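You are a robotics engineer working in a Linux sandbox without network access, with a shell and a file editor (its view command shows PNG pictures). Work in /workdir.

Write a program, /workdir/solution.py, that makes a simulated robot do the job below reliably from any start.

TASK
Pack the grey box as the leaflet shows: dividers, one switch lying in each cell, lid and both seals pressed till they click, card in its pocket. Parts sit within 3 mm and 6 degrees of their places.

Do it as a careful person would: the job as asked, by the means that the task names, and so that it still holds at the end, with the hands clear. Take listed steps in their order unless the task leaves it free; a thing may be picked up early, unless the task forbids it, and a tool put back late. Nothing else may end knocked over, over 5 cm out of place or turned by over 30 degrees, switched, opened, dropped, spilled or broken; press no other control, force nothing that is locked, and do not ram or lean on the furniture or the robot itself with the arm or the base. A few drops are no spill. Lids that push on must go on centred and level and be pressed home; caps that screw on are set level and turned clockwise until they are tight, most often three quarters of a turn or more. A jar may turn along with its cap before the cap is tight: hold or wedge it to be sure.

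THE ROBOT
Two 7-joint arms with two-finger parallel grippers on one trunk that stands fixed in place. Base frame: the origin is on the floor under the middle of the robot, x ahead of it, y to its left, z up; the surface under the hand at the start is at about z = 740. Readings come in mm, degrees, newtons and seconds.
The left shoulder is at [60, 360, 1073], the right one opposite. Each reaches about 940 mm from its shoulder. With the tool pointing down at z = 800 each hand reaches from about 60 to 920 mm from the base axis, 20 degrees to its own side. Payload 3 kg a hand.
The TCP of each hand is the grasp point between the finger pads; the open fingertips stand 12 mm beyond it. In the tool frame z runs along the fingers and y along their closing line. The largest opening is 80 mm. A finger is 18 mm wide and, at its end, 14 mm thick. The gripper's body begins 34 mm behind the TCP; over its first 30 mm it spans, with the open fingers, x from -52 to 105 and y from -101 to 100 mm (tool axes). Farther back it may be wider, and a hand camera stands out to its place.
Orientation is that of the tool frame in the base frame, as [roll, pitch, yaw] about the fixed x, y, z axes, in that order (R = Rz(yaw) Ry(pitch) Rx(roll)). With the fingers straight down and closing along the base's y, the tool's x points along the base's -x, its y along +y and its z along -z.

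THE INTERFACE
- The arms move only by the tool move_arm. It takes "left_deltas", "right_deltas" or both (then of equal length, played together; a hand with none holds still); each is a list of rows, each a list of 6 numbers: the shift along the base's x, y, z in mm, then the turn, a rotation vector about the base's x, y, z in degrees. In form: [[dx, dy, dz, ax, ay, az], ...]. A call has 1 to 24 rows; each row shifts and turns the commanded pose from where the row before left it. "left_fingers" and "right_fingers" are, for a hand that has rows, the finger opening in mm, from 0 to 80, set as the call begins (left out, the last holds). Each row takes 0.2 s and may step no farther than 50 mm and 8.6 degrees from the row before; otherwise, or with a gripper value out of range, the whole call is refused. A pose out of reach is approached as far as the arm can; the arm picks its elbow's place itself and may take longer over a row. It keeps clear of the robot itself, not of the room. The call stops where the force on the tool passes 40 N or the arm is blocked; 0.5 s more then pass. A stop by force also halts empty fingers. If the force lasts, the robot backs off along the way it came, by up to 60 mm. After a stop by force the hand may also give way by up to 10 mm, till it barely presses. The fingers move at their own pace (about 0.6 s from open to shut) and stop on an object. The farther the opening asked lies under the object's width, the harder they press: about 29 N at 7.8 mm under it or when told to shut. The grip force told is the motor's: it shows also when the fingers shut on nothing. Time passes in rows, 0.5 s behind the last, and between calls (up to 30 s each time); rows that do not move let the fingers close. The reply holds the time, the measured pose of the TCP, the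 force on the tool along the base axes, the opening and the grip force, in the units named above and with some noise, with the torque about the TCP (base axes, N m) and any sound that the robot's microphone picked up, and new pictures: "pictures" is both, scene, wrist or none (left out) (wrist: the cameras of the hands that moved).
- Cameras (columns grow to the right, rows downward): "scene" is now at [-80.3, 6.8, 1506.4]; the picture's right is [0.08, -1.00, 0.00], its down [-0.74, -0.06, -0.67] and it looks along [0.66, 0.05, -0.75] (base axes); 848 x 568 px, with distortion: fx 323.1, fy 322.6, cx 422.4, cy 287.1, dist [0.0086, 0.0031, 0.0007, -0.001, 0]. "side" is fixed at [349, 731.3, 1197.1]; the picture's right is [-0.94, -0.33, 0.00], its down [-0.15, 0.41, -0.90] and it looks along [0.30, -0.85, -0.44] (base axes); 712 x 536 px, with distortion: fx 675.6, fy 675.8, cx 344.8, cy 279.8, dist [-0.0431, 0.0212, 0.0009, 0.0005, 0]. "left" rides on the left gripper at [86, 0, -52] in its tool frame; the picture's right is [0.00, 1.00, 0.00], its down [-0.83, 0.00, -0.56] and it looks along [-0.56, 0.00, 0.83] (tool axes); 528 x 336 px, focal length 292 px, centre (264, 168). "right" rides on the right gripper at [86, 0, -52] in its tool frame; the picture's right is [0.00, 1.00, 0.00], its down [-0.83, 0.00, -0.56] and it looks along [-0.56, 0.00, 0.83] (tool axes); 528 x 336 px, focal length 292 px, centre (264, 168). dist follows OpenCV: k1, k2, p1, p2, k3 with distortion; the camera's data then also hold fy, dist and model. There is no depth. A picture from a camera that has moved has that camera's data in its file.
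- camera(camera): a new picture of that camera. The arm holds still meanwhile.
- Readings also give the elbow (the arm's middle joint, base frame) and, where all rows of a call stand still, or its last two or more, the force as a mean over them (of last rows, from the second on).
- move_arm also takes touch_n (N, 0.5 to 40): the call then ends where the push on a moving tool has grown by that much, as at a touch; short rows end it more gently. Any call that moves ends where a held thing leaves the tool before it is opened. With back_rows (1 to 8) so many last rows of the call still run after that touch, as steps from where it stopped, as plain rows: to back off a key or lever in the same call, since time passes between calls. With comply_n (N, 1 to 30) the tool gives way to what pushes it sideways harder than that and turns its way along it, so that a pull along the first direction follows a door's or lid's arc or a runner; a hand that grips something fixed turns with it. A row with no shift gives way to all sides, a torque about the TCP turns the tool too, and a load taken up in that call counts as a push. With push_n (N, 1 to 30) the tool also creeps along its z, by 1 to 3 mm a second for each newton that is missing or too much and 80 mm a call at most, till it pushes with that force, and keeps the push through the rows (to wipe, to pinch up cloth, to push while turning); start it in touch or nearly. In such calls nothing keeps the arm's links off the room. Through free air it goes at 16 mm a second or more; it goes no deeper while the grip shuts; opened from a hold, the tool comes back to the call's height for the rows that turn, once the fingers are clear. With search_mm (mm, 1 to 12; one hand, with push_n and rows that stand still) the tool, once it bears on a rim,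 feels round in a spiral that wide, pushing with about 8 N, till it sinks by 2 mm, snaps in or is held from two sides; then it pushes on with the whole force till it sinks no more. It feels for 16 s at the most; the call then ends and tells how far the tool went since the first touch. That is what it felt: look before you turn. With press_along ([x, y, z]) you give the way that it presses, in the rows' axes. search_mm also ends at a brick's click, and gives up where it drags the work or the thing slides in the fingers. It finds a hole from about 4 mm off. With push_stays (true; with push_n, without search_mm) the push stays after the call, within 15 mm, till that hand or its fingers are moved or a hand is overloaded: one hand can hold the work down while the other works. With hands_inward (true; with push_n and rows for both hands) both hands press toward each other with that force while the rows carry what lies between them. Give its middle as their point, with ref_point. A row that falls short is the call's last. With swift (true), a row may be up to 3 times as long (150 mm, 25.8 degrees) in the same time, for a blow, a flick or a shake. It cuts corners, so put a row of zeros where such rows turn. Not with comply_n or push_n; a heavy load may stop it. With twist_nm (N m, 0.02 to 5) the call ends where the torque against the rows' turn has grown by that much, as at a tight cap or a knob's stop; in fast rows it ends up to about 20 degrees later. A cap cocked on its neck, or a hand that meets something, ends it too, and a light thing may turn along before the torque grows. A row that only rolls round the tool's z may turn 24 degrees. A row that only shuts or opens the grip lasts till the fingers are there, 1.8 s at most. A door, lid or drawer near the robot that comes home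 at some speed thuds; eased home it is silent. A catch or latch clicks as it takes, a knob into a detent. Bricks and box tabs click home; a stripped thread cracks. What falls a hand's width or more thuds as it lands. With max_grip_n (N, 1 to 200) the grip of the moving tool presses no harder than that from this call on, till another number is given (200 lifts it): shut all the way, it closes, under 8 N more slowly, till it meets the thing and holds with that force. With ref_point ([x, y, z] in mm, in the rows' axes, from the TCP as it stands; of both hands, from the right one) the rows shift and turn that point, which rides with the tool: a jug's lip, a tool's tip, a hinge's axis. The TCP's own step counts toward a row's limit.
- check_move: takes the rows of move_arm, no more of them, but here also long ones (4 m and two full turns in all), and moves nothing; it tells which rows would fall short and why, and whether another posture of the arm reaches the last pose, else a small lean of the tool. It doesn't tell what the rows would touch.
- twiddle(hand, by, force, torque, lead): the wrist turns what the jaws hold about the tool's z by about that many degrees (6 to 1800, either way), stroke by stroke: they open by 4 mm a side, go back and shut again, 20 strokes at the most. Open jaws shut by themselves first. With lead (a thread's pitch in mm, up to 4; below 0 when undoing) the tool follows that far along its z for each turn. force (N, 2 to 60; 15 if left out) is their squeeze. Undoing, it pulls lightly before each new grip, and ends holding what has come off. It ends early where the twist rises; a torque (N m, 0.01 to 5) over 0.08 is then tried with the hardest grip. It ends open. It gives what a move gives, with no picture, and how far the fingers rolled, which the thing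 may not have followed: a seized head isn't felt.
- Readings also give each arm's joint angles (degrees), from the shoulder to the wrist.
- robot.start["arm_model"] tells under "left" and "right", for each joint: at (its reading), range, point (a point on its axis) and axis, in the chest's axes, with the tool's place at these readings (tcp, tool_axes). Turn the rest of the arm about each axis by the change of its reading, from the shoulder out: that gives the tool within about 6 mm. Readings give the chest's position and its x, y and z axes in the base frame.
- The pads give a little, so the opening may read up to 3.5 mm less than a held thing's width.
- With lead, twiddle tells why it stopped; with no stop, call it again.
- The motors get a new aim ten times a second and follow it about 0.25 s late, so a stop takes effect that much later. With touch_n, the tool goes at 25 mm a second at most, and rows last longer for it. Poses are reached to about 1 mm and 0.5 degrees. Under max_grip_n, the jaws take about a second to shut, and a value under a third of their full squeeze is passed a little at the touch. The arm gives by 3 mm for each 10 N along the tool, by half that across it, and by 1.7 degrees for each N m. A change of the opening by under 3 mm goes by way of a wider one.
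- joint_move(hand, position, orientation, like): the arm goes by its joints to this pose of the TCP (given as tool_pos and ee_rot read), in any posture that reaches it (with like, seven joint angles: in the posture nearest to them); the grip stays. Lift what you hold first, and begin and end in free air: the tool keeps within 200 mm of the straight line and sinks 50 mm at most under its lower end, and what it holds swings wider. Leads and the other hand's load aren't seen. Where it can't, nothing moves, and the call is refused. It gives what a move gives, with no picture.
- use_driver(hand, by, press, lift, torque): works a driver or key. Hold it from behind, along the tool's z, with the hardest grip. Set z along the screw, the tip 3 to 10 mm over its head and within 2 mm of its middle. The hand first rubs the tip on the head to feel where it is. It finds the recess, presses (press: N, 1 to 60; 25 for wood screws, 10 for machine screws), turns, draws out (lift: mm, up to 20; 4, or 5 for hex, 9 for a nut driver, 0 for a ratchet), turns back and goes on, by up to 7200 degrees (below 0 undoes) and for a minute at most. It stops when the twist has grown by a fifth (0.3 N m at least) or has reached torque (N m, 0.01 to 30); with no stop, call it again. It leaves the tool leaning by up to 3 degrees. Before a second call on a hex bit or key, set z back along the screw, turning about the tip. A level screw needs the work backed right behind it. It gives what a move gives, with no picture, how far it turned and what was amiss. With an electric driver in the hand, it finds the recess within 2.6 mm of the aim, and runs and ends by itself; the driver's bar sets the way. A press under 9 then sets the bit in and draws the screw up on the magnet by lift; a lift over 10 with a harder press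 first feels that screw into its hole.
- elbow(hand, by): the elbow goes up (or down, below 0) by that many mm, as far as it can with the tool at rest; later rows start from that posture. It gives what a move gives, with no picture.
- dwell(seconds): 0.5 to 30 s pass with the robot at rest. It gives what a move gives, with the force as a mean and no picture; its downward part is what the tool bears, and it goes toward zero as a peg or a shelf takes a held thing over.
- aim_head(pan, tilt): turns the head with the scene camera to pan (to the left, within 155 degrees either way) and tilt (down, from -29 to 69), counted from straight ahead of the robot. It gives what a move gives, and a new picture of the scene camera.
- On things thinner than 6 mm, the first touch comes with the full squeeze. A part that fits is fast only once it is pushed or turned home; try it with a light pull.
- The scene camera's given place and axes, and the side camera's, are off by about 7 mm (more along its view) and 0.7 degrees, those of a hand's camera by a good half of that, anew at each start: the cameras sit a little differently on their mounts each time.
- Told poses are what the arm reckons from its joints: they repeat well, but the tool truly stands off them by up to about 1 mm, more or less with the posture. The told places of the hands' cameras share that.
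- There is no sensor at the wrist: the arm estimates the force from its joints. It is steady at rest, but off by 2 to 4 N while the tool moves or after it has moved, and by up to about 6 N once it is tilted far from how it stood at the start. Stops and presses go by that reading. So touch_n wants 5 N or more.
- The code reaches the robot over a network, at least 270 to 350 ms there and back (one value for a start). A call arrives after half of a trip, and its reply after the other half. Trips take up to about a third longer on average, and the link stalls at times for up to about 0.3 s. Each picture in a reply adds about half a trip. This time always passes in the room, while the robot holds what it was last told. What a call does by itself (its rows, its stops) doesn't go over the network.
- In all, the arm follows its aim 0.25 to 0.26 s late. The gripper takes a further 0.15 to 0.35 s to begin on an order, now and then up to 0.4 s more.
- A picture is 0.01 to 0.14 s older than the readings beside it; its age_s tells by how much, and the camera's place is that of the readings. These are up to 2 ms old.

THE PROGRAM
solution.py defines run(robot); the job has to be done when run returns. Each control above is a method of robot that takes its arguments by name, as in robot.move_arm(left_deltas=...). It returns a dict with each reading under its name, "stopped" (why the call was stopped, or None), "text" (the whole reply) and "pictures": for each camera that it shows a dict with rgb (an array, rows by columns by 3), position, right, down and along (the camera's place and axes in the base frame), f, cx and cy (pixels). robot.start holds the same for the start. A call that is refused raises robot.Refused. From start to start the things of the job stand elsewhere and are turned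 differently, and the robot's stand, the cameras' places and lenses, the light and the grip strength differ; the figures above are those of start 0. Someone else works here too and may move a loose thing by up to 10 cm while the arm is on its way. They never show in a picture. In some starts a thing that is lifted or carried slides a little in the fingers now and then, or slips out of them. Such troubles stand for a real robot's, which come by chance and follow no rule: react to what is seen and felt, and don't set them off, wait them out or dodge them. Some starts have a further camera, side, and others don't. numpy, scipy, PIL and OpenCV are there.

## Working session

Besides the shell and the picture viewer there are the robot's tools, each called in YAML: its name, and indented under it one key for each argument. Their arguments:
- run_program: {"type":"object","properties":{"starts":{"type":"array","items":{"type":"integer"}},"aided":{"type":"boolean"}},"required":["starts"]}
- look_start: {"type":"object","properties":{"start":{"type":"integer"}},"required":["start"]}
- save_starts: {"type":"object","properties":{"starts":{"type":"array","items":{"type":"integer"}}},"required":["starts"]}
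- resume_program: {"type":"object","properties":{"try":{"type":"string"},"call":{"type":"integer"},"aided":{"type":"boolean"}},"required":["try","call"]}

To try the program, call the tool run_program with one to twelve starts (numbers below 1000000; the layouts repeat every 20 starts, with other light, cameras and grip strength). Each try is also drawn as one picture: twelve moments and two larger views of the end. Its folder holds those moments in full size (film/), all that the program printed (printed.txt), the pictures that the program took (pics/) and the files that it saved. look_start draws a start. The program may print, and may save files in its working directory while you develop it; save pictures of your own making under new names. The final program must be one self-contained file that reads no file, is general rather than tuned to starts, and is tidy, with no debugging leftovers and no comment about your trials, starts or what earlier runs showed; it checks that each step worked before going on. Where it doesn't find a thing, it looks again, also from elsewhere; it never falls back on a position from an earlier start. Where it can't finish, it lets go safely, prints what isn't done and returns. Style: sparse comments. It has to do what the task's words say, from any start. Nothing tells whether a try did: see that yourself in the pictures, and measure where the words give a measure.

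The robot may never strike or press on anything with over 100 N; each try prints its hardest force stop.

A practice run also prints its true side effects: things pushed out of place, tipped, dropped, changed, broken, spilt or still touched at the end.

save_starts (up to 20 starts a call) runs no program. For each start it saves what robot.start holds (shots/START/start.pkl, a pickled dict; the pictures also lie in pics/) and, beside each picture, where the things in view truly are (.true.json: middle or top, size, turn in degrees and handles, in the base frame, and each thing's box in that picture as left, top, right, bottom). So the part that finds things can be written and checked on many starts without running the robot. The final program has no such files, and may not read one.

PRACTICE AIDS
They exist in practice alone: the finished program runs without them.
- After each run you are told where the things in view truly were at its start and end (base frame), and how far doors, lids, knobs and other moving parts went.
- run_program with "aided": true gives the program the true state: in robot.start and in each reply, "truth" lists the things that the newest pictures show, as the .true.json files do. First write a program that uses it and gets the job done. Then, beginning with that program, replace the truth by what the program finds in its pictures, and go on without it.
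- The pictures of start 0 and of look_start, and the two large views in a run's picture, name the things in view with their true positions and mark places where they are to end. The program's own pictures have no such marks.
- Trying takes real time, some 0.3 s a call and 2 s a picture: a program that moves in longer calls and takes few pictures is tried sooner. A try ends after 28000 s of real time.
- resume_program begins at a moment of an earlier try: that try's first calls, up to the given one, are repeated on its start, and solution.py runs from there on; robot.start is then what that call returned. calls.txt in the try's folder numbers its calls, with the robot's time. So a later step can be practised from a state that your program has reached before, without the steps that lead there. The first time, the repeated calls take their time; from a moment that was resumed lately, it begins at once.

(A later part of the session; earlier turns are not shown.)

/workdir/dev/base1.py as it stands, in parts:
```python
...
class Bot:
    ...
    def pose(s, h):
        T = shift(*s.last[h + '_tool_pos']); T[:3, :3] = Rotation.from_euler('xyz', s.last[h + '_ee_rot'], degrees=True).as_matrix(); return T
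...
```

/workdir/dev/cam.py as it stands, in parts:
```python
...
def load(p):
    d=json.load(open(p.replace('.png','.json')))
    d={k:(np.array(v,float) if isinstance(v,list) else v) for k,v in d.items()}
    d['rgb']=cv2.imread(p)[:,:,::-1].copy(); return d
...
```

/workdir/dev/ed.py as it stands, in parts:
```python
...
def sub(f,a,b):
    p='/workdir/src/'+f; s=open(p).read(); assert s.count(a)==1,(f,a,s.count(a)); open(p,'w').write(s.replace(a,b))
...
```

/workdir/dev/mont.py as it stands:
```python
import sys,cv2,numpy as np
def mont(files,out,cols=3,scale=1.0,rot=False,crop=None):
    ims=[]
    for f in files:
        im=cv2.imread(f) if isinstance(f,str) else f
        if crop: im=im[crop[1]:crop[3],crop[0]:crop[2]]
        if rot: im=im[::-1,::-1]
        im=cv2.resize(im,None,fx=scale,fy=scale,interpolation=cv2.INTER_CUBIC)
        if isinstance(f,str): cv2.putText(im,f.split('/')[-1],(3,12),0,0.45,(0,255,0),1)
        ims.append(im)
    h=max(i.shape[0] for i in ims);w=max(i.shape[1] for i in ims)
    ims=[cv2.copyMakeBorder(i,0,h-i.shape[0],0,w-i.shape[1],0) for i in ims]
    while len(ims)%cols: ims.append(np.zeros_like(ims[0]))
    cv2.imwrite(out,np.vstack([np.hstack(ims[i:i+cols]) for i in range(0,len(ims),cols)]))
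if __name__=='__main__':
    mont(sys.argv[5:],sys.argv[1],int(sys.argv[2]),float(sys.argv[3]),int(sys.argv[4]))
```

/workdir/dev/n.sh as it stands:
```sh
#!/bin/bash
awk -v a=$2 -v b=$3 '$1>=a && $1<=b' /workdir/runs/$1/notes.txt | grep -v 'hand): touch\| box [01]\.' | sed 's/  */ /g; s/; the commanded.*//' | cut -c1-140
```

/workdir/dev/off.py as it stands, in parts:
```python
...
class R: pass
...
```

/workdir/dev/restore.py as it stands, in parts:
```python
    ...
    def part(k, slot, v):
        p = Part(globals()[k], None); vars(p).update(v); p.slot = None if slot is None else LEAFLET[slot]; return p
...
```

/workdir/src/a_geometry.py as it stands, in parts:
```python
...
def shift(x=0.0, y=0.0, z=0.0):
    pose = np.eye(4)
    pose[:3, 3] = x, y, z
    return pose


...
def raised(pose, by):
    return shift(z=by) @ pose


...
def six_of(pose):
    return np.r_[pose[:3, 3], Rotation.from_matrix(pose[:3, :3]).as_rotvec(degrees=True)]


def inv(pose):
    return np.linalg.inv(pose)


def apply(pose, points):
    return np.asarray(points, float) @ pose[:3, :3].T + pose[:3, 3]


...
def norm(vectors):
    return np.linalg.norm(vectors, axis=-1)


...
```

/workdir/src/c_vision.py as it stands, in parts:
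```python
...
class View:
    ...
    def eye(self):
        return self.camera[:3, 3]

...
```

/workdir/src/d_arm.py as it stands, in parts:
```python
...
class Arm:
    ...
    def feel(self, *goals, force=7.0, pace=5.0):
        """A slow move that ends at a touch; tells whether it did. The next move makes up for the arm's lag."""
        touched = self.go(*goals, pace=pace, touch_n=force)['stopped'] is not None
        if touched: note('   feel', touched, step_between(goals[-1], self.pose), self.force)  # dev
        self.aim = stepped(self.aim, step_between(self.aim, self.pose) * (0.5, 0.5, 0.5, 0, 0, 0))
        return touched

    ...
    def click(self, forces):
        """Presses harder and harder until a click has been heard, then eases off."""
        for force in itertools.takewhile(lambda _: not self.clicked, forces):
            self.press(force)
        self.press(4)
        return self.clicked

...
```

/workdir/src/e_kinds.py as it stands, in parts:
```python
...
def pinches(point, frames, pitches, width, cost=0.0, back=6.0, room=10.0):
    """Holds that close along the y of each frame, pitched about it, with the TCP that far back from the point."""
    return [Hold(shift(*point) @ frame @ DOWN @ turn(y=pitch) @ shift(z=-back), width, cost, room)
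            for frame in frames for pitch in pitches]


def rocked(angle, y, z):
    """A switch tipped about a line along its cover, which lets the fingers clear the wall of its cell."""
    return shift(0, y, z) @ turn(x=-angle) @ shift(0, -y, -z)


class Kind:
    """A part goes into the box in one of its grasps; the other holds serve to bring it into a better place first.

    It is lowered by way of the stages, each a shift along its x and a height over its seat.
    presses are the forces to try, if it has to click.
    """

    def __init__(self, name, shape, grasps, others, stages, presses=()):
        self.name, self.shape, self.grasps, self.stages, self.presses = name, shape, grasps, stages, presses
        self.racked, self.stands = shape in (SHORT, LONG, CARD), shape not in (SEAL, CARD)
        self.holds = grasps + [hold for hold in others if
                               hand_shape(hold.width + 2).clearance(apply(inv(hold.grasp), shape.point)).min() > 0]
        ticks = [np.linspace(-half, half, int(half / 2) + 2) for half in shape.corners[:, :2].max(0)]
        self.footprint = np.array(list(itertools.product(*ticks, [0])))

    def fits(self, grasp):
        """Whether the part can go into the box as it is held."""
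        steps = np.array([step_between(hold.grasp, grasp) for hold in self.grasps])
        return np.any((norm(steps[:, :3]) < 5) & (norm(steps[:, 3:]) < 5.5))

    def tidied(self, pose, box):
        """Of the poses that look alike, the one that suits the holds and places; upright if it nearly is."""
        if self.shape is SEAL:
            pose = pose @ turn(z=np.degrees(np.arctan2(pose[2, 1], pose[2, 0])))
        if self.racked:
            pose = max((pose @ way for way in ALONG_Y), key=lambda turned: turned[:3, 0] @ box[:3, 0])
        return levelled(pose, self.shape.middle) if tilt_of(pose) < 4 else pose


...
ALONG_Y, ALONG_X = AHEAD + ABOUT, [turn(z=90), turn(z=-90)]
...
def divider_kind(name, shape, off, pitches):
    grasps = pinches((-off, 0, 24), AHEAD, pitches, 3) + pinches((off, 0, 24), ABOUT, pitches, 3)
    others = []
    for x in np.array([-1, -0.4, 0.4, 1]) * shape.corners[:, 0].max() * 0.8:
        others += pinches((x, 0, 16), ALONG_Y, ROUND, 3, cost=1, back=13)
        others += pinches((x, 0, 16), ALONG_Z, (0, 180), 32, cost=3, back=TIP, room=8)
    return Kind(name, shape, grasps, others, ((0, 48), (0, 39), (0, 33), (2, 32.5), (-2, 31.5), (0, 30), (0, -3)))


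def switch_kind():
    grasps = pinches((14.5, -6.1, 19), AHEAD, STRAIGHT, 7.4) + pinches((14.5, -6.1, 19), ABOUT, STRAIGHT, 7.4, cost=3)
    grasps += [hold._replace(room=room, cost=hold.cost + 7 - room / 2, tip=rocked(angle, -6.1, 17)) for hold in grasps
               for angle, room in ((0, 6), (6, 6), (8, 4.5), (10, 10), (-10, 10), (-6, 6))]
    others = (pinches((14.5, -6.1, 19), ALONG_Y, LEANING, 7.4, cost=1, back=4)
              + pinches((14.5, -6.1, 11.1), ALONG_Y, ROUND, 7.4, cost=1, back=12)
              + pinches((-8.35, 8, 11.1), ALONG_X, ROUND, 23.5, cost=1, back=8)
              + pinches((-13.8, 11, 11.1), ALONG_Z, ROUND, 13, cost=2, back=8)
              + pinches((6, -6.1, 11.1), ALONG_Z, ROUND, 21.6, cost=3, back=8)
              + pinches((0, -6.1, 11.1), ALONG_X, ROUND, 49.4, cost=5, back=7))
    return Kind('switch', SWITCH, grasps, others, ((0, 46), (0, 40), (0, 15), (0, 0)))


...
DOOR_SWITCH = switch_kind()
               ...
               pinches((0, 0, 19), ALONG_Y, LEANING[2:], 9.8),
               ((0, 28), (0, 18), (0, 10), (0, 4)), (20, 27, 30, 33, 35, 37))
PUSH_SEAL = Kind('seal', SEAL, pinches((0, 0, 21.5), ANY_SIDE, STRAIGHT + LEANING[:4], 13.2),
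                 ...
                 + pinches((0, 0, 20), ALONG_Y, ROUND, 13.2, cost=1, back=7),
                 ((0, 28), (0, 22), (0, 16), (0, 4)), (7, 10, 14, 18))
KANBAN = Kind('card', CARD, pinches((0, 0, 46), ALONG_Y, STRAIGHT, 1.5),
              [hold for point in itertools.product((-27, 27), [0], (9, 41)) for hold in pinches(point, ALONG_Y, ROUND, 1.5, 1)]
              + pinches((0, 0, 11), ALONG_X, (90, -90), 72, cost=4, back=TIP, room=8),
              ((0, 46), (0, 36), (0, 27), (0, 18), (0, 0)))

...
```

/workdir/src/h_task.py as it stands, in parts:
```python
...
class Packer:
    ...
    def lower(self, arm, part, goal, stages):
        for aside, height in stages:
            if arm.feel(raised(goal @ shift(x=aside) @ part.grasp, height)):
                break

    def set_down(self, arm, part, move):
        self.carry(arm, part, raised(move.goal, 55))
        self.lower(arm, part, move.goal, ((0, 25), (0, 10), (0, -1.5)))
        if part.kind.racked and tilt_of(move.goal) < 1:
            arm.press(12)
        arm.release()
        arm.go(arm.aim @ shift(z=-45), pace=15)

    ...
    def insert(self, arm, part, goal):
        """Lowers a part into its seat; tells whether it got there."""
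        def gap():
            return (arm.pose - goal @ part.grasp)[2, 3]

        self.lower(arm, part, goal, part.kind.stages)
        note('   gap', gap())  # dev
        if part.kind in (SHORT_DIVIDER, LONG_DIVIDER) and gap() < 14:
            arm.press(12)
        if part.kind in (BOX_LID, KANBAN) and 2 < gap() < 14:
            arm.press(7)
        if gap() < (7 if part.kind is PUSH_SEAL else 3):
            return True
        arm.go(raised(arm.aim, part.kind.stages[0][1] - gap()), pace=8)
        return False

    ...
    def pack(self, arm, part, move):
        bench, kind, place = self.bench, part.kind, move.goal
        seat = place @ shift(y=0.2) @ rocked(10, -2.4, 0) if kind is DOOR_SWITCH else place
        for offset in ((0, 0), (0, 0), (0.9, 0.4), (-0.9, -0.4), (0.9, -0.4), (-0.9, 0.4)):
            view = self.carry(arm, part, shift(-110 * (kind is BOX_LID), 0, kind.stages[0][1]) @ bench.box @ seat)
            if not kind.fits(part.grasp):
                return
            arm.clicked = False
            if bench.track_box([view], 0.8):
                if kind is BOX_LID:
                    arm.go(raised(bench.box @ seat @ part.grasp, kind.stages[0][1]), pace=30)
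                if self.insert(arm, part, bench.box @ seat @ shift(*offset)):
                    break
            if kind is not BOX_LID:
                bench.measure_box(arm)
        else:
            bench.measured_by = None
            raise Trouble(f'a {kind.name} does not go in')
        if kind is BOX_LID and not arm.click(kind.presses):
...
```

```bash
cd /workdir/dev; python3 - <<'E'
from ed import *
sub('e_kinds.py','''    """A switch tipped about a line along its cover, which lets the fingers clear the wall of its cell."""''','''    """A turn toward +y about the line along x at this y and z."""''')
sub('e_kinds.py','''    It is lowered by way of the stages, each a shift along its x and a height over its seat.
    presses are the forces to try, if it has to click.
''','''    It is lowered by way of the stages, each an offset from its seat, and is let go with the given lean.
    presses are the forces to try, if it has to click.
''')
sub('e_kinds.py','''stages, presses=()):
        self.name, self.shape, self.grasps, self.stages, self.presses = name, shape, grasps, stages, presses
''','''stages, presses=(), lean=np.eye(4)):
        self.name, self.shape, self.grasps = name, shape, grasps
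        self.stages, self.hover, self.presses, self.lean = stages, stages[0][2], presses, lean
''')
sub('e_kinds.py','''class Kind:''','''def descent(*heights, x=0.0, y=0.0):
    return [(x, y, height) for height in heights]


class Kind:''')
sub('e_kinds.py',"((0, 48), (0, 39), (0, 33), (2, 32.5), (-2, 31.5), (0, 30), (0, -3)))","descent(48, 39, 33) + [(2, 0, 32.5), (-2, 0, 31.5)] + descent(30, -3))")
sub('e_kinds.py',"((0, 46), (0, 40), (0, 15), (0, 0)))","descent(46, 40, 15, 0), lean=shift(y=0.2) @ rocked(10, -2.4, 0))")
sub('e_kinds.py',"def switch_kind():\n",'def switch_kind():\n    """A switch is held by its cover. In a cell it is tipped, so that the opening fingers clear the wall."""\n')
sub('e_kinds.py',"((0, 28), (0, 18), (0, 10), (0, 4))","descent(28, 18, 10, 4)")
sub('e_kinds.py',"((0, 28), (0, 22), (0, 16), (0, 4))","descent(28, 22, 16, 4)")
sub('e_kinds.py',"((0, 46), (0, 36), (0, 27), (0, 18), (0, 0)))","descent(46, 36, 27, 19, y=-0.7) + descent(16, 0), lean=shift(y=-0.1) @ rocked(3, 0, 0))")
sub('e_kinds.py',"pinches((0, 0, 46), ALONG_Y","pinches((0, 0, 47), ALONG_Y")
sub('h_task.py',"""        for aside, height in stages:
            if arm.feel(raised(goal @ shift(x=aside) @ part.grasp, height)):""","""        for x, y, height in stages:
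            if arm.feel(raised(goal @ shift(x, y) @ part.grasp, height)):""")
sub('h_task.py',"((0, 25), (0, 10), (0, -1.5))","descent(25, 10, -1.5)")
sub('h_task.py',"part.kind.stages[0][1] - gap()","part.kind.hover - gap()")
sub('h_task.py',"seat = place @ shift(y=0.2) @ rocked(10, -2.4, 0) if kind is DOOR_SWITCH else place","seat = place @ kind.lean")
sub('h_task.py',"0, kind.stages[0][1]) @ bench.box","0, kind.hover) @ bench.box")
sub('h_task.py',"part.grasp, kind.stages[0][1]), pace","part.grasp, kind.hover), pace")
E
cd ..; for s in 0 15 16 18; do echo == $s; grep -B1 -A2 "DONE switch" runs/033_start$s/notes.txt | grep -E " box |ADMIT" | tr -s ' ' | paste - - | cut -c1-170; grep -E "press (2|3|7|10|14|18)|snap" runs/033_start$s/notes.txt | tr -s ' '; done
```

```text
== 0
141 box 3.00 0.92 1230 [ 0.15 -0.06 -0.06 0.04 0.02 -0.14]	141 ADMIT switch [-0.17 0.58 -0.15 -0.06 0. 0.03]
160 box 3.00 0.91 1230 [-0.67 0.06 -0.17 0.07 -0. 0.13]	160 ADMIT switch [-0.35 0.89 -0.23 -0.04 -0.02 -0.5 ]
179 box 3.00 0.92 1230 [-0.06 -0.09 -0.1 0.04 0. -0.06]	179 ADMIT switch [ 0.28 3.13 -0.3 -0.02 0.07 -0.57]
197 box 3.00 0.91 1230 [-0.54 0. -0.03 0.07 0.01 0.31]	197 ADMIT switch [ 1.04 1.85 -0.17 0.01 0.05 -0.07]
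216 box 3.00 0.93 1230 [ 0.75 0.27 0.22 0.05 0.02 -0.07]	216 ADMIT switch [-0.39 2.25 -0.41 -0.03 0.04 1.67]
233 box 3.00 0.93 1230 [1.13 0.35 0.5 0.04 0.01 0.01]	233 ADMIT switch [ 0.68 1.85 -0.37 -0.07 0.03 1.63]
250 box 3.00 0.92 1230 [ 0.57 -0.14 -0.02 0.06 0.03 -0.21]	250 ADMIT switch [-1.08 0.38 -0.27 -0.08 0. 0.49]
268 box 3.00 0.92 1229 [ 0.56 -0.2 -0.22 0.05 0.03 0.34]	268 ADMIT switch [-0.31 0.47 -0.26 -0.1 0.11 -1.13]
288 press 7 [688.8 -41.1 797.7] [-3.5 -1.7 7.7] False
290 press 20 [688.9 -40.9 797.5] [-3.5 -3.2 18.5] False
291 !! {'heard': 'snap'}
292 press 27 [688.8 -40.9 796.6] [-3.7 -2.8 25.6] True
316 !! {'heard': 'snap'}
316 press 7 [669.8 65.3 802.3] [-3.7 3.4 7.6] True
339 !! {'heard': 'snap'}
339 press 7 [ 704.9 -150.5 802.6] [-3.7 -1.4 7.7] True
== 15
318 box 3.00 0.91 1231 [-0.86 -0.33 -0.14 0.03 -0.03 0.03]	318 ADMIT switch [-0.46 0.81 -0.25 -0.01 -0.03 1.05]
335 box 3.00 0.90 1231 [-0.02 -0.54 0.02 0.04 -0.02 -0.29]	335 ADMIT switch [-1.14 0.88 0.1 -0.01 0.04 0.38]
352 box 3.00 0.91 1231 [-0.62 -0.26 0.12 0.04 -0.02 -0.29]	352 ADMIT switch [-0.64 0.78 -0.14 -0.04 0.05 -0.03]
377 box 3.00 0.91 1231 [ 0.51 0.12 -0.04 0.04 -0.02 -0.04]	377 ADMIT switch [ 0.17 0.51 -0.02 0.02 0.07 0.14]
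395 box 3.00 0.91 1231 [ 0.32 0.42 0.09 0.05 0. -0.03]	395 ADMIT switch [-0.57 0.87 -0.21 -0.01 -0.01 0.01]
426 box 3.00 0.91 1231 [-0.5 -0.54 -0.12 0.03 0. 0.22]	426 ADMIT switch [-0.45 1.01 -0.27 -0.03 0.05 -0.35]
448 box 3.00 0.91 1231 [-0.18 -0.42 0.94 0.02 -0.03 -0.02]	448 ADMIT switch [-0.79 0.51 -0.09 -0.03 0.02 -0.78]
465 box 3.00 0.92 1231 [ 0.28 -0.12 -0.25 0.03 -0.01 -0.06]	465 ADMIT switch [-0.46 -0.5 0.1 -0.03 0.03 -0.17]
487 press 7 [616.8 -35.7 800.8] [-2. 1.7 5.3] False
495 press 7 [617. -35.1 797.9] [-3.4 4.1 7.5] False
497 press 20 [617.4 -35.2 797.8] [-2.7 3.9 19.5] False
498 !! {'heard': 'snap'}
499 press 27 [616.9 -34.9 797. ] [-2.4 2. 23.4] True
523 !! {'heard': 'snap'}
523 press 7 [616.6 75.1 802.2] [-4.7 -3.2 5.7] True
543 !! {'heard': 'snap'}
543 press 7 [ 616.8 -143.8 802.3] [-4.2 -2.1 7.1] True
== 16
177 box 3.00 0.89 1229 [-1.33 -0.61 -0.13 -0.11 -0. 0.01]	177 ADMIT switch [-0.97 1.39 0.06 -0.07 0.09 -0.09]
194 box 3.00 0.91 1229 [-0.53 -0.95 -0.17 -0.12 0.06 -0.01]	194 ADMIT switch [-1.45 0.75 -0.1 -0.07 0.06 0.25]
213 box 3.00 0.89 1229 [-0.08 -0.26 0.13 -0.06 0.02 -0.1 ]	213 ADMIT switch [ 0.05 0.84 -0.11 -0.06 0.07 0.23]
232 box 3.00 0.90 1229 [-0.54 -0.17 -0.03 -0.09 0.04 -0.06]	232 ADMIT switch [-0.29 0.95 -0.16 -0.06 0.07 0.15]
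250 box 3.00 0.91 1229 [-0.66 -0.54 0.08 -0.1 0.03 0.07]	250 ADMIT switch [ 1.49 0.96 -0.37 -0.01 0.05 -0.25]
267 box 3.00 0.90 1228 [-0.82 -1.01 -0.59 -0.11 0.07 0.21]	267 ADMIT switch [-0.84 0.22 -0.29 -0.05 0.04 0.27]
288 box 3.00 0.91 1229 [ 0.04 0.05 -0.35 -0.04 0.01 0.01]	288 ADMIT switch [ 0.34 -0.03 0.07 -0.01 0.08 0.45]
305 box 3.00 0.90 1229 [-0.99 -0.32 -0.14 -0.03 0.04 0.08]	305 ADMIT switch [-0.24 0.83 -0.05 -0.03 0.04 0.39]
326 box 3.00 0.91 1229 [ 0.44 -0.38 0.27 -0.09 0.05 -0.14]	326 ADMIT switch [-0.15 1.16 -0.22 -0.05 0.04 2.04]
361 box 3.00 0.89 1229 [ 0.35 0.32 0.53 -0.03 0.04 0.36]	361 ADMIT switch [ 0.25 0.94 -0.05 -0.04 0.07 -1.91]
391 box 3.00 0.89 1228 [ 0.99 -1.22 0.42 -0.09 0.03 -0.04]	391 ADMIT switch [-0.44 0.53 -0.35 0.01 0.08 -0.01]
411 press 7 [672.8 -95.7 798.2] [-1. 0.4 5.7] False
413 press 20 [673.1 -95.5 798. ] [-4.9 -1.8 18.2] False
414 !! {'heard': 'snap'}
415 press 27 [672.7 -95.7 796.9] [-1.9 -1.6 25.2] True
437 !! {'heard': 'snap'}
437 press 7 [ 672.7 -205. 802.6] [-0.5 -0.3 5.1] True
457 !! {'heard': 'snap'}
457 press 7 [668.5 12.5 803.1] [-2.3 0. 4.8] True
== 18
173 box 3.00 0.93 1229 [-0.06 -0.38 0.17 0.03 -0.02 -0.03]	173 ADMIT switch [-0.61 0.52 -0.03 -0.06 0.07 -0.5 ]
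190 box 3.00 0.91 1229 [-1.13 0.43 -0.16 0.07 -0.02 0.02]	190 ADMIT switch [-0.34 2.81 -0.18 -0.08 0.09 0.31]
207 box 3.00 0.93 1229 [-0.08 0.28 0.13 0.08 -0. -0.01]	207 ADMIT switch [-0.35 0.67 -0.07 -0.01 0.09 -0.31]
226 box 3.00 0.94 1231 [ 0.69 -0.07 -0.17 0.07 -0.06 -0.2 ]	226 ADMIT switch [ 0.11 0.4 -0.1 -0.05 0.07 0.34]
256 box 3.00 0.92 1229 [ 0.16 0.28 -0.23 0.05 0.02 -0.01]	256 ADMIT switch [-0.84 0.72 -0.15 -0.04 0.04 -0.11]
283 box 3.00 0.91 1229 [ 0.02 0.07 0.02 0.07 -0.03 0.04]	283 ADMIT switch [ 0.29 0.7 -0.35 -0.06 0.05 -0.15]
300 box 3.00 0.91 1229 [ 0.64 1.01 0.46 0.06 -0.02 0.19]	300 ADMIT switch [ 0.47 0.85 -0.52 0.01 0.07 -0.01]
321 press 7 [ 521.5 -147.6 797.7] [-0.4 -0.5 5.9] False
323 press 20 [ 521.7 -147.4 797.6] [-2.1 -0.1 20.2] False
324 !! {'heard': 'snap'}
325 press 27 [ 521.6 -147.2 796.7] [-4.4 -1.7 24.7] True
347 press 7 [ 522.5 -257.8 803.7] [ 0.1 -1.1 1.9] False
348 !! {'heard': 'snap'}
348 press 10 [ 522.5 -257.6 802.3] [-2.1 -1.1 8.6] True
368 !! {'heard': 'snap'}
368 press 7 [520.7 -37.3 802.7] [ 0.7 -0.4 5.7] True
```

```bash
cd /workdir; dev/n.sh 033_start16 267 392 | cut -c1-170 | grep -v -E "wide|grip|MOVE pack"; dev/n.sh 033_start15 426 432 | cut -c1-170;  dev/n.sh 033_start15 465 490 | cut -c1-170
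```

```text
267 box 3.00 0.90 1228 [-0.82 -1.01 -0.59 -0.11 0.07 0.21]
267 DONE switch
267 track switch 0.89 130 [ 0.23 0.83 -0.29 0.04 0.05 0.27]
267 ADMIT switch [-0.84 0.22 -0.29 -0.05 0.04 0.27]
271 box 3.00 0.89 3209 [-0.01 0.35 -0.26 -0.05 0.04 0.14]
271 track switch 0.81 389 [ 2.55 1.45 -0.04 0.05 0.03 1.12]
271 ADMIT switch [-1.46 2.54 -0.04 -0.03 0.05 1.12]
271 track switch 0.82 400 [ 0.8 -0.04 -0.02 0.06 0.04 0.66]
271 ADMIT switch [ 0.02 0.8 -0.02 -0.04 0.06 0.66]
271 track switch 0.77 364 [ 0.87 0.4 -0.19 0.09 0.01 0.18]
271 ADMIT switch [-0.42 0.87 -0.19 -0.01 0.09 0.18]
271 track switch 0.82 379 [0.08 1.06 0.08 0.04 0.04 0.25]
271 ADMIT switch [-1.07 0.07 0.08 -0.04 0.04 0.25]
271 track switch 0.78 369 [ 2.15 1.26 -0.21 0.12 0.05 0.7 ]
271 ADMIT switch [-1.29 2.14 -0.21 -0.05 0.12 0.7 ]
271 track switch 0.85 379 [ 0.67 -1.46 0.12 0.06 -0.01 -0.48]
271 ADMIT switch [ 1.45 0.68 0.12 0.01 0.06 -0.48]
271 PLAN switch pack 17.52 right [701.11 -29.89 -89.3 ] [-64.33 28.25 0. ] hold 7.40 180.00 0.00
273 track switch 0.71 162 [-0.12 0.18 -0.07 0.1 0.05 -0.27]
276 feel True [ 0.46 0.93 0.84 -0.12 -0.1 0.07] [-0.7 1.2 1.8]
280 held switch 0.78 20 [ 0.31 0.09 0.02 0.02 0.11 -0. ] 7.30
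284 gap -0.18
288 box 3.00 0.91 1229 [ 0.04 0.05 -0.35 -0.04 0.01 0.01]
288 DONE switch
288 track switch 0.86 105 [-0.03 -0.36 0.07 0.08 0.01 0.45]
288 ADMIT switch [ 0.34 -0.03 0.07 -0.01 0.08 0.45]
288 PLAN switch pack 14.88 right [701.51 -94.05 -88.88] [ 0. 28.25 0. ] hold 7.40 180.00 0.00
290 track switch 0.75 162 [-0.07 0.19 -0.05 0.08 0.01 -0.3 ]
297 held switch 0.77 20 [ 0.7 0.08 0.03 -0.01 0.13 0. ] 7.30
301 gap 0.26
305 box 3.00 0.90 1229 [-0.99 -0.32 -0.14 -0.03 0.04 0.08]
305 DONE switch
305 track switch 0.84 113 [ 0.84 0.24 -0.05 0.04 0.03 0.39]
305 ADMIT switch [-0.24 0.83 -0.05 -0.03 0.04 0.39]
308 box 3.00 0.89 3206 [ 0.01 0.07 0.12 -0.06 0.05 -0.01]
308 track switch 0.82 394 [0.71 0.15 0.06 0.07 0. 0.85]
308 ADMIT switch [-0.16 0.71 0.06 -0. 0.07 0.85]
308 track switch 0.81 410 [ 1.21 -0.08 0.1 0.08 -0. 0.56]
308 ADMIT switch [0.06 1.21 0.1 0. 0.08 0.56]
308 track switch 0.79 370 [ 3.23 0.15 0.02 0.11 -0.02 0.57]
308 ADMIT switch [-0.16 3.24 0.02 0.02 0.11 0.57]
308 track switch 0.82 402 [3.19 1. 0.19 0.06 0.02 0.63]
308 ADMIT switch [-1.01 3.19 0.19 -0.02 0.06 0.63]
308 track switch 0.77 367 [ 1.13 -0.37 -0.03 0.12 0.03 0.14]
308 ADMIT switch [ 0.35 1.12 -0.03 -0.03 0.12 0.14]
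308 track switch 0.82 399 [ 2.14 -1.53 0.18 0.06 0.02 0.43]
308 ADMIT switch [ 1.52 2.14 0.18 -0.02 0.06 0.43]
308 PLAN switch pack 12.35 left [644.71 -31.25 -89.35] [-64.33 -28.25 0. ] hold 7.40 0.00 0.00
311 track switch 0.87 132 [ 0.3 -0.06 -0.2 0.06 0.13 -0.62]
318 held switch 0.75 149 [-0.36 0.1 -0.39 -0.25 1.32 0.47] 7.30
322 gap 0.28
326 box 3.00 0.91 1229 [ 0.44 -0.38 0.27 -0.09 0.05 -0.14]
326 DONE switch
326 track switch 0.86 127 [ 1.17 0.14 -0.22 0.04 0.05 2.04]
326 ADMIT switch [-0.15 1.16 -0.22 -0.05 0.04 2.04]
326 PLAN switch pack 18.67 left [643.71 -97.27 -89.49] [ 0. -28.25 0. ] hold 7.40 0.00 10.00
328 track switch 0.91 119 [ 0.49 0.16 -0.15 0.08 0.16 -1.1 ]
335 held switch 0.26 142 [-1.02 -0.54 -0.07 -0.07 0.23 -0.11] 7.30
335 SWUNG 0.80 156 [ 7.88 0.02 6.79 0.01 -44.78 0.11]
336 MOVE set down 9.90 left [ 625. 55. 740. -0. -0. -150.4]
337 held switch 0.77 155 [ 0.4 -0.17 -0.09 -0.03 -0.12 0.01] 7.30
340 feel True [ 0.27 -0.18 1.67 -0.05 0.11 -0.33] [0.8 2. 2.4]
342 PLAN switch pack 18.58 right [ 644.85 -159.07 -89.29] [ 64.33 -28.25 0. ] hold 7.40 180.00 0.00
346 track switch 0.76 158 [ 0.43 0.19 -0.08 0.1 -0.03 -0.73]
353 held switch 0.84 18 [-0.29 -0.1 -0.03 0.01 0. -0.02] 7.30
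357 gap 0.09
361 box 3.00 0.89 1229 [ 0.35 0.32 0.53 -0.03 0.04 0.36]
361 DONE switch
361 track switch 0.84 135 [ 0.95 -0.26 -0.05 0.07 0.04 -1.91]
361 ADMIT switch [ 0.25 0.94 -0.05 -0.04 0.07 -1.91]
361 PLAN switch pack 3.47 left [ 625.26 54.67 -150.73] [ 0. -28.25 0. ] hold 7.40 0.00 0.00
364 box 3.00 0.91 1229 [ 0.38 -0.6 0.23 -0.08 0.04 -0.18]
365 track switch 0.91 173 [-1. 0.08 -0.01 0.14 0.02 -0.06]
371 TROUBLE the fingers missed a switch
374 locate [(1.28, 0.9, 489), (1.25, 0.9, 488), (1.19, 0.9, 487), (1.19, 0.9, 489)]
374 located switch 1.28 0.90 [ 687.93 63.99 740.15 0.58 0.18 -150.19]
374 PLAN switch pack 4.37 left [ 687.86 63.94 -150.19] [ 0. -28.25 0. ] hold 7.40 0.00 10.00
376 track switch 0.89 170 [-0.17 0.51 0.06 0.12 0.09 -0.59]
383 held switch 0.70 155 [ 0.04 0.06 0.16 0.19 0.84 -0.01] 7.30
387 gap 0.50
391 box 3.00 0.89 1228 [ 0.99 -1.22 0.42 -0.09 0.03 -0.04]
391 DONE switch
391 track switch 0.91 122 [ 0.52 0.43 -0.35 0.08 -0.01 -0.01]
391 ADMIT switch [-0.44 0.53 -0.35 0.01 0.08 -0.01]
426 box 3.00 0.91 1231 [-0.5 -0.54 -0.12 0.03 0. 0.22]
426 DONE switch
426 track switch 0.85 126 [ 1.02 0.43 -0.27 0.05 0.03 -0.35]
426 ADMIT switch [-0.45 1.01 -0.27 -0.03 0.05 -0.35]
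430 box 3.00 0.87 3250 [-0.11 -0.13 0.01 0.01 0.03 0.32]
430 track switch 0.75 391 [ 0.61 0.51 0.18 0.04 0.01 -0.22]
430 ADMIT switch [-0.52 0.61 0.18 -0.01 0.04 -0.22]
430 track switch 0.70 377 [2.4 0.79 0.12 0.06 0.03 0.83]
430 ADMIT switch [-0.81 2.4 0.12 -0.03 0.06 0.83]
430 track switch 0.77 423 [-0.12 0.7 0.3 0.05 0.04 0.38]
430 ADMIT switch [-0.71 -0.12 0.3 -0.04 0.05 0.38]
430 track switch 0.80 388 [ 2.32 0.95 -0.32 0.02 0.03 0.56]
430 ADMIT switch [-0.96 2.31 -0.32 -0.03 0.02 0.56]
430 track switch 0.74 386 [ 0.96 0.63 -0.1 0.04 0.04 -0.53]
430 ADMIT switch [-0.64 0.95 -0.1 -0.04 0.04 -0.53]
430 track switch 0.76 361 [ 0.32 -0.27 0.14 0.06 -0.01 -0.07]
430 ADMIT switch [ 0.26 0.32 0.14 0.01 0.06 -0.07]
430 PLAN switch pack 14.52 left [646.89 -32.26 -89.46] [ 0. 28.25 0. ] hold 7.40 0.00 0.00
465 box 3.00 0.92 1231 [ 0.28 -0.12 -0.25 0.03 -0.01 -0.06]
465 DONE switch
465 track switch 0.88 107 [-0.5 0.46 0.1 0.03 0.03 -0.17]
465 ADMIT switch [-0.46 -0.5 0.1 -0.03 0.03 -0.17]
469 box 3.00 0.86 3260 [-0.2 -0.15 -0.21 0.03 0.03 0.31]
469 track switch 0.79 397 [ 0.57 0.51 0.25 0.07 -0.03 -0.25]
469 ADMIT switch [-0.52 0.57 0.25 0.03 0.07 -0.25]
469 track switch 0.74 383 [-0.76 0.19 0.28 0.08 0.04 0.04]
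469 ADMIT switch [-0.2 -0.77 0.28 -0.04 0.08 0.04]
469 track switch 0.81 410 [-0.06 0.75 0.09 0.08 -0. 0.31]
469 ADMIT switch [-0.77 -0.05 0.09 0. 0.08 0.31]
469 track switch 0.77 403 [ 0.23 0.57 0.19 0.07 -0.02 -0.09]
469 ADMIT switch [-0.58 0.23 0.19 0.02 0.07 -0.09]
469 track switch 0.74 392 [ 0.84 0.67 0.07 0.08 -0.01 -0.45]
469 ADMIT switch [-0.69 0.84 0.07 0.01 0.08 -0.45]
469 track switch 0.78 377 [ 0.34 -0.46 0.42 0.08 -0.02 0.01]
469 ADMIT switch [0.44 0.34 0.42 0.02 0.08 0.01]
469 PLAN lid pack 2.01 left [449.65 100.92 92.49] [ 0. 0. 180.] hold 9.80 180.00 0.00
471 UNWIND right [0.0, -7.2, -24.2, 135.9, -3.8, 50.7, -21.7] [-0.4 -0.1 -0.3 -0. 0. -0. ]
473 box 3.00 0.91 1231 [ 0.11 0.2 0.22 0.03 -0.02 -0.27]
474 track lid 0.97 279 [ 1.25 -0.07 0.43 -0.22 -0.1 -0.15]
478 grip 9.60 [-0.7 -1.1 0. ]
480 MOVE pack 1.20 left [ 0. 0. 33.6 0. 0. 180. ]
481 held lid 0.93 128 [ 1. 0.13 -0.02 -0.28 -0.04 0.18] 9.60
486 gap 5.27
487 press 7 [616.8 -35.7 800.8] [-2. 1.7 5.3] False
489 held lid 0.92 129 [-0.07 -0.02 -0.02 0.08 0.83 0. ] 9.60
```

```bash
cd /workdir/dev; cat > creep.py <<'E'
import sys,pickle,numpy as np
L=pickle.load(open(f'/workdir/runs/{sys.argv[1]}/log.pkl','rb'))[0]
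last={}; B=None
for i in range(int(sys.argv[2]),min(len(L),int(sys.argv[3])+1)):
    n,k,o=L[i]; s=[x for x in('left','right') if x+'_deltas' in k]
    if n!='move_arm': continue
    s=s[0]; out=[]
    for t in o.get('truth',[]):
        if 'grey' in t['name']: B=np.array(t['centre'][:2])+(6,0)
    for t in o.get('truth',[]):
        c=np.array(t['centre'][:2])
        if 'grey' in t['name']: key='box'
        elif 'finished' in t['name'] and abs(t['centre'][2]-755)<2 and B is not None: key='FB'[int(c[0]>B[0])]+str(int(round((c[1]-B[1])/64))+1)
        else: continue
        v=np.r_[c,t['yaw'],t['tilt']]
        if key in last and (v!=last[key][1]).any(): out.append(f"{key}{(v-last[key][1]).astype(int).tolist()}{'' if last[key][0]>=i-2 else '?'}")
        last[key]=(i,v)
    if out: print(i,o['time_s'],round(o[s+'_tool_pos'][2]-740),o[s+'_opening'],*out)
E
python3 creep.py 033_start16 170 312
```

```text
174 371.7 31 10.1 box[-1, 0, 0, 0] B2[0, 0, 0, -5]
175 373.0 46 10.4 B2[-1, 0, 0, -6]
191 402.5 32 9.8 box[-1, 0, 0, 0] B1[0, 0, 0, -4]
192 403.8 45 10.1 box[1, 0, 0, 0] B1[-1, 0, 0, -6]
210 446.3 31 10.1 B0[-1, 0, 1, -6] B2[1, 0, 1, 0] B1[2, 0, 1, 0]
211 447.5 45 10.4 box[0, -1, 0, 0] B0[-1, 0, 0, -5]
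229 486.1 30 10.1 F2[-1, 0, 0, -3]
230 487.3 46 10.1 F2[-1, 0, 0, -6]
234 497.0 94 80.1 box[21, 446, 90, 0]
235 498.9 70 16.8 box[-21, -446, -90, 0] box[21, 446, 90, 0]
236 500.9 40 16.8 box[-21, -446, -90, 0] box[21, 446, 90, 0]
237 502.5 25 16.8 box[-21, -446, -90, 0] box[21, 446, 90, 0]
238 503.7 25 7.3 box[-21, -446, -90, 0] box[21, 446, 90, 0]
239 505.1 46 7.3 box[-21, -446, -90, 0] box[21, 446, 90, 0]
241 511.3 91 7.3 box[-21, -446, -90, 0]
247 520.9 32 10.1 B0[1, 0, 0, 0] F1[0, 0, -1, -5]
248 522.1 47 10.1 F1[-1, 0, 1, -5]
252 531.0 94 79.8 B-7[1, 0, 0, 0]? box[21, 446, 90, 0]
253 532.9 69 17.1 box[-21, -446, -90, 0] box[21, 446, 90, 0]
254 534.9 40 17.1 box[-21, -446, -90, 0] box[21, 446, 90, 0]
255 536.6 26 17.1 box[-21, -446, -90, 0] box[21, 446, 90, 0]
256 538.3 26 7.3 box[-21, -446, -90, 0] box[21, 446, 90, 0]
257 539.7 46 7.3 box[-21, -446, -90, 0] box[21, 446, 90, 0]
259 545.0 77 7.3 box[-21, -446, -90, 0]
264 552.6 31 10.1 F0[0, 0, 0, -5] B2[0, -1, 0, 0] F2[0, -1, 0, 0]
265 553.9 46 10.1 F0[-1, 0, 0, -5]
277 588.7 30 7.3 B2[0, 0, -1, 0]
284 599.3 31 7.3 B2[0, -1, 0, 9]?
285 600.9 31 10.1 B2[-1, 0, 0, -3]
286 602.1 46 10.1 B2[-1, 0, 0, -4]
287 603.4 76 10.1 B2[0, 0, 0, -2]
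294 619.8 29 7.3 B1[0, 0, 0, 7]
301 630.1 30 7.3 B1[0, -2, -1, 2]?
302 631.6 30 10.1 box[-1, 0, 0, 0] F0[2, 0, 1, 0] F2[2, 0, 1, 1] F1[1, -1, 0, 0] B1[-1, 0, 1, -3]
303 632.8 46 10.1 F2[0, 0, 0, -1] B1[-1, 0, 0, -6]
```

```bash
cd /workdir/dev; cat > kick.py <<'E'
from off import *
rows=[]
for p in sorted(sum([glob.glob(f'/workdir/runs/{a}*') for a in sys.argv[1:]],[])):
    LOG,FITS=pickle.load(open(p+'/log.pkl','rb')); S=pickle.load(open(p+'/states.pkl','rb'))[0]
    for n in open(p+'/notes.txt'):
        if 'DONE switch' not in n: continue
        i=int(n.split()[0]); r=max(j for j in range(i) if any(l is not None for l in S[j]['loads']))+1  # last reply before release
        s=S[r-1]; k=[j for j,l in enumerate(s['loads']) if l is not None][0]; part=s['parts'][s['loads'][k]][2]
        def arm(j): R_=R(); R_.start=LOG[j][2]; return Arm(R_,('left','right')[k])
        a=arm(r); before=[f[2] for f in FITS if f[0]<r and f[1]=='BOX' and ' 3.00' in f[4]][-1]
        F=[f for f in FITS if f[0]==i]; B=[f[2] for f in F if f[1]=='BOX'][0]; W=[f[2] for f in F if f[1]=='SWITCH'][0]
        fin=six_of(inv(B)@W); mv=six_of(inv(before)@B); c=np.array([round(fin[0]/64.33)*64.33,np.sign(fin[1])*28.25])
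        tip=apply(inv(before)@a.pose,[(x,y,12) for x in(-9,9) for y in(-22,22)]); wall=c[1]-26.75
        sw=lambda j:np.array([t['centre'] for t in LOG[j][2].get('truth',[]) if 'finished' in t['name'] and norm(t['centre']-a.pose[:3,3])>30]).reshape(-1,3)
        j0,j1=sw(r),sw(r+1); jolt=abs(j0-j1).max(initial=0) if len(j0)==len(j1) else -1
        rows.append([int(p.split('start')[1]),r,k,np.sign(c[1]),tip[:,1].min()-wall,tip[:,2].max(),six_of(inv(before)@s['box'])[1],mv[1]+np.radians(mv[5])*c[0],jolt,*(fin[:2]-c),fin[5],arm(r+1).opening,LOG[r+1][2]['time_s']-LOG[r][2]['time_s']])
rows=np.array(rows); np.set_printoptions(precision=1)
print('start call arm row | clearance tipz closeup-dy | boxmove jolt | final x y yaw | open dt'); print(rows[np.argsort(rows[:,4])])
print(rows.mean(0),rows.std(0))
E
python3 kick.py 033
```

```text
start call arm row | clearance tipz closeup-dy | boxmove jolt | final x y yaw | open dt
[[ 18.  222.    1.    1.   -0.2  20.6  -1.4  -0.6   2.    0.2   0.4   0.3   9.9   1.6]
 [ 15.  391.    0.   -1.    0.6  21.   -0.1   0.2   0.   -0.5   0.9   0.   10.1   1.5]
 [ 15.  331.    0.    1.    0.7  20.3  -0.2  -0.1   0.   -1.1   0.9   0.4   9.9   1.5]
 [ 15.  348.    0.    1.    1.   21.2   0.1  -0.7   2.   -0.6   0.8  -0.    9.9   1.5]
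 [ 15.  461.    0.    1.    1.1  21.9  -0.1   0.2   0.   -0.4  -0.5  -0.2  10.1   1.5]
 [ 18.  169.    0.    1.    1.3  22.5   0.2   0.2   0.   -0.6   0.5  -0.5   9.9   1.7]
 [ 16.  173.    0.    1.    1.3  21.4   0.2  -1.1   0.   -1.    1.4  -0.1  10.1   1.6]
 [ 15.  373.    0.   -1.    1.3  23.   -0.4   0.2   1.    0.2   0.5   0.1  10.1   1.6]
 [ 16.  190.    0.    1.    1.3  23.    0.2  -0.3   0.   -1.5   0.8   0.2   9.8   1.6]
 [ 16.  284.    1.    1.    1.4  22.2  -0.1  -0.1   0.    0.3  -0.    0.4  10.1   1.6]
 [  0.  246.    0.   -1.    1.4  22.5   0.1   0.7   1.   -1.    0.4   0.5  10.2   1.5]
 [ 18.  203.    0.    1.    1.4  20.8   0.2   0.1   0.   -0.3   0.7  -0.3   9.9   1.7]
 [  0.  264.    0.   -1.    1.5  23.5   0.3   1.1   1.   -0.3   0.5  -1.1  10.2   1.6]
 [ 16.  301.    1.    1.    1.5  21.5   0.1  -0.9   2.   -0.3   0.9   0.4  10.1   1.5]
 [ 15.  444.    0.    1.    1.6  20.9   0.3   0.1   1.   -0.8   0.5  -0.8   9.9   1.5]
 [ 18.  186.    0.    1.    1.6  20.9   0.2  -0.9   1.   -0.3   2.8   0.3   9.9   1.6]
 [  0.  137.    0.    1.    1.6  21.1  -0.3   0.    0.   -0.1   0.6   0.   10.    1.6]
 [ 16.  263.    0.   -1.    1.7  24.1   1.    0.3   1.   -0.9   0.3   0.3  10.1   1.5]
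 [  0.  156.    1.    1.    1.8  21.3   0.1  -0.4   2.   -0.3   0.9  -0.5  10.    1.6]
 [ 18.  252.    0.   -1.    1.8  21.3  -0.1   0.1   0.   -0.8   0.7  -0.1   9.9   1.6]
 [  0.  212.    0.   -1.    1.9  21.3   0.4   1.2   1.   -0.4   2.3   1.7  10.2   1.5]
 [ 16.  228.    0.   -1.    1.9  21.8   0.3  -0.2   0.   -0.3   1.    0.1  10.1   1.6]
 [ 16.  387.    0.   -1.    1.9  23.9   0.3   1.3   1.   -0.5   0.5  -0.   10.1   1.6]
 [ 18.  279.    0.   -1.    1.9  22.2   0.3   0.5   1.    0.3   0.7  -0.2   9.9   1.5]
 [ 18.  296.    0.   -1.    2.   20.7   0.5   1.2   1.    0.5   0.8  -0.    9.9   1.6]
 [ 16.  357.    1.   -1.    2.   20.    0.1   0.9   1.    0.2   1.   -1.9  10.4   1.5]
 [  0.  175.    0.    1.    2.   23.9   0.2   0.1   1.    0.3   3.1  -0.6   9.8   1.5]
 [  0.  229.    0.   -1.    2.   22.5   0.5   1.7   2.    0.7   1.9   1.6  10.2   1.5]
 [  0.  193.    1.    1.    2.1  20.5   0.3  -0.3   2.    1.1   1.9  -0.1  10.    1.6]
 [ 16.  322.    0.   -1.    2.1  22.2   0.3   1.    0.   -0.2   1.2   2.   10.4   1.6]
 [ 15.  314.    0.    1.    2.2  22.8   0.2  -0.6   0.   -0.4   0.8   1.1   9.9   1.6]
 [ 16.  246.    0.   -1.    2.2  23.    0.7   0.    1.    1.4   1.   -0.3  10.1   1.6]
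 [ 15.  422.    0.   -1.    2.3  22.    0.8   0.4   1.   -0.4   1.   -0.3  10.1   1.6]
 [ 16.  209.    1.    1.    2.4  23.4   0.7   0.4   2.    0.    0.8   0.2  10.1   1.6]]
[ 12.4 272.4   0.2   0.1   1.6  21.9   0.2   0.2   0.8  -0.2   0.9   0.1  10.    1.6] [ 7.  85.8  0.4  1.   0.5  1.1  0.4  0.7  0.7  0.6  0.7  0.7  0.1  0.1]
```

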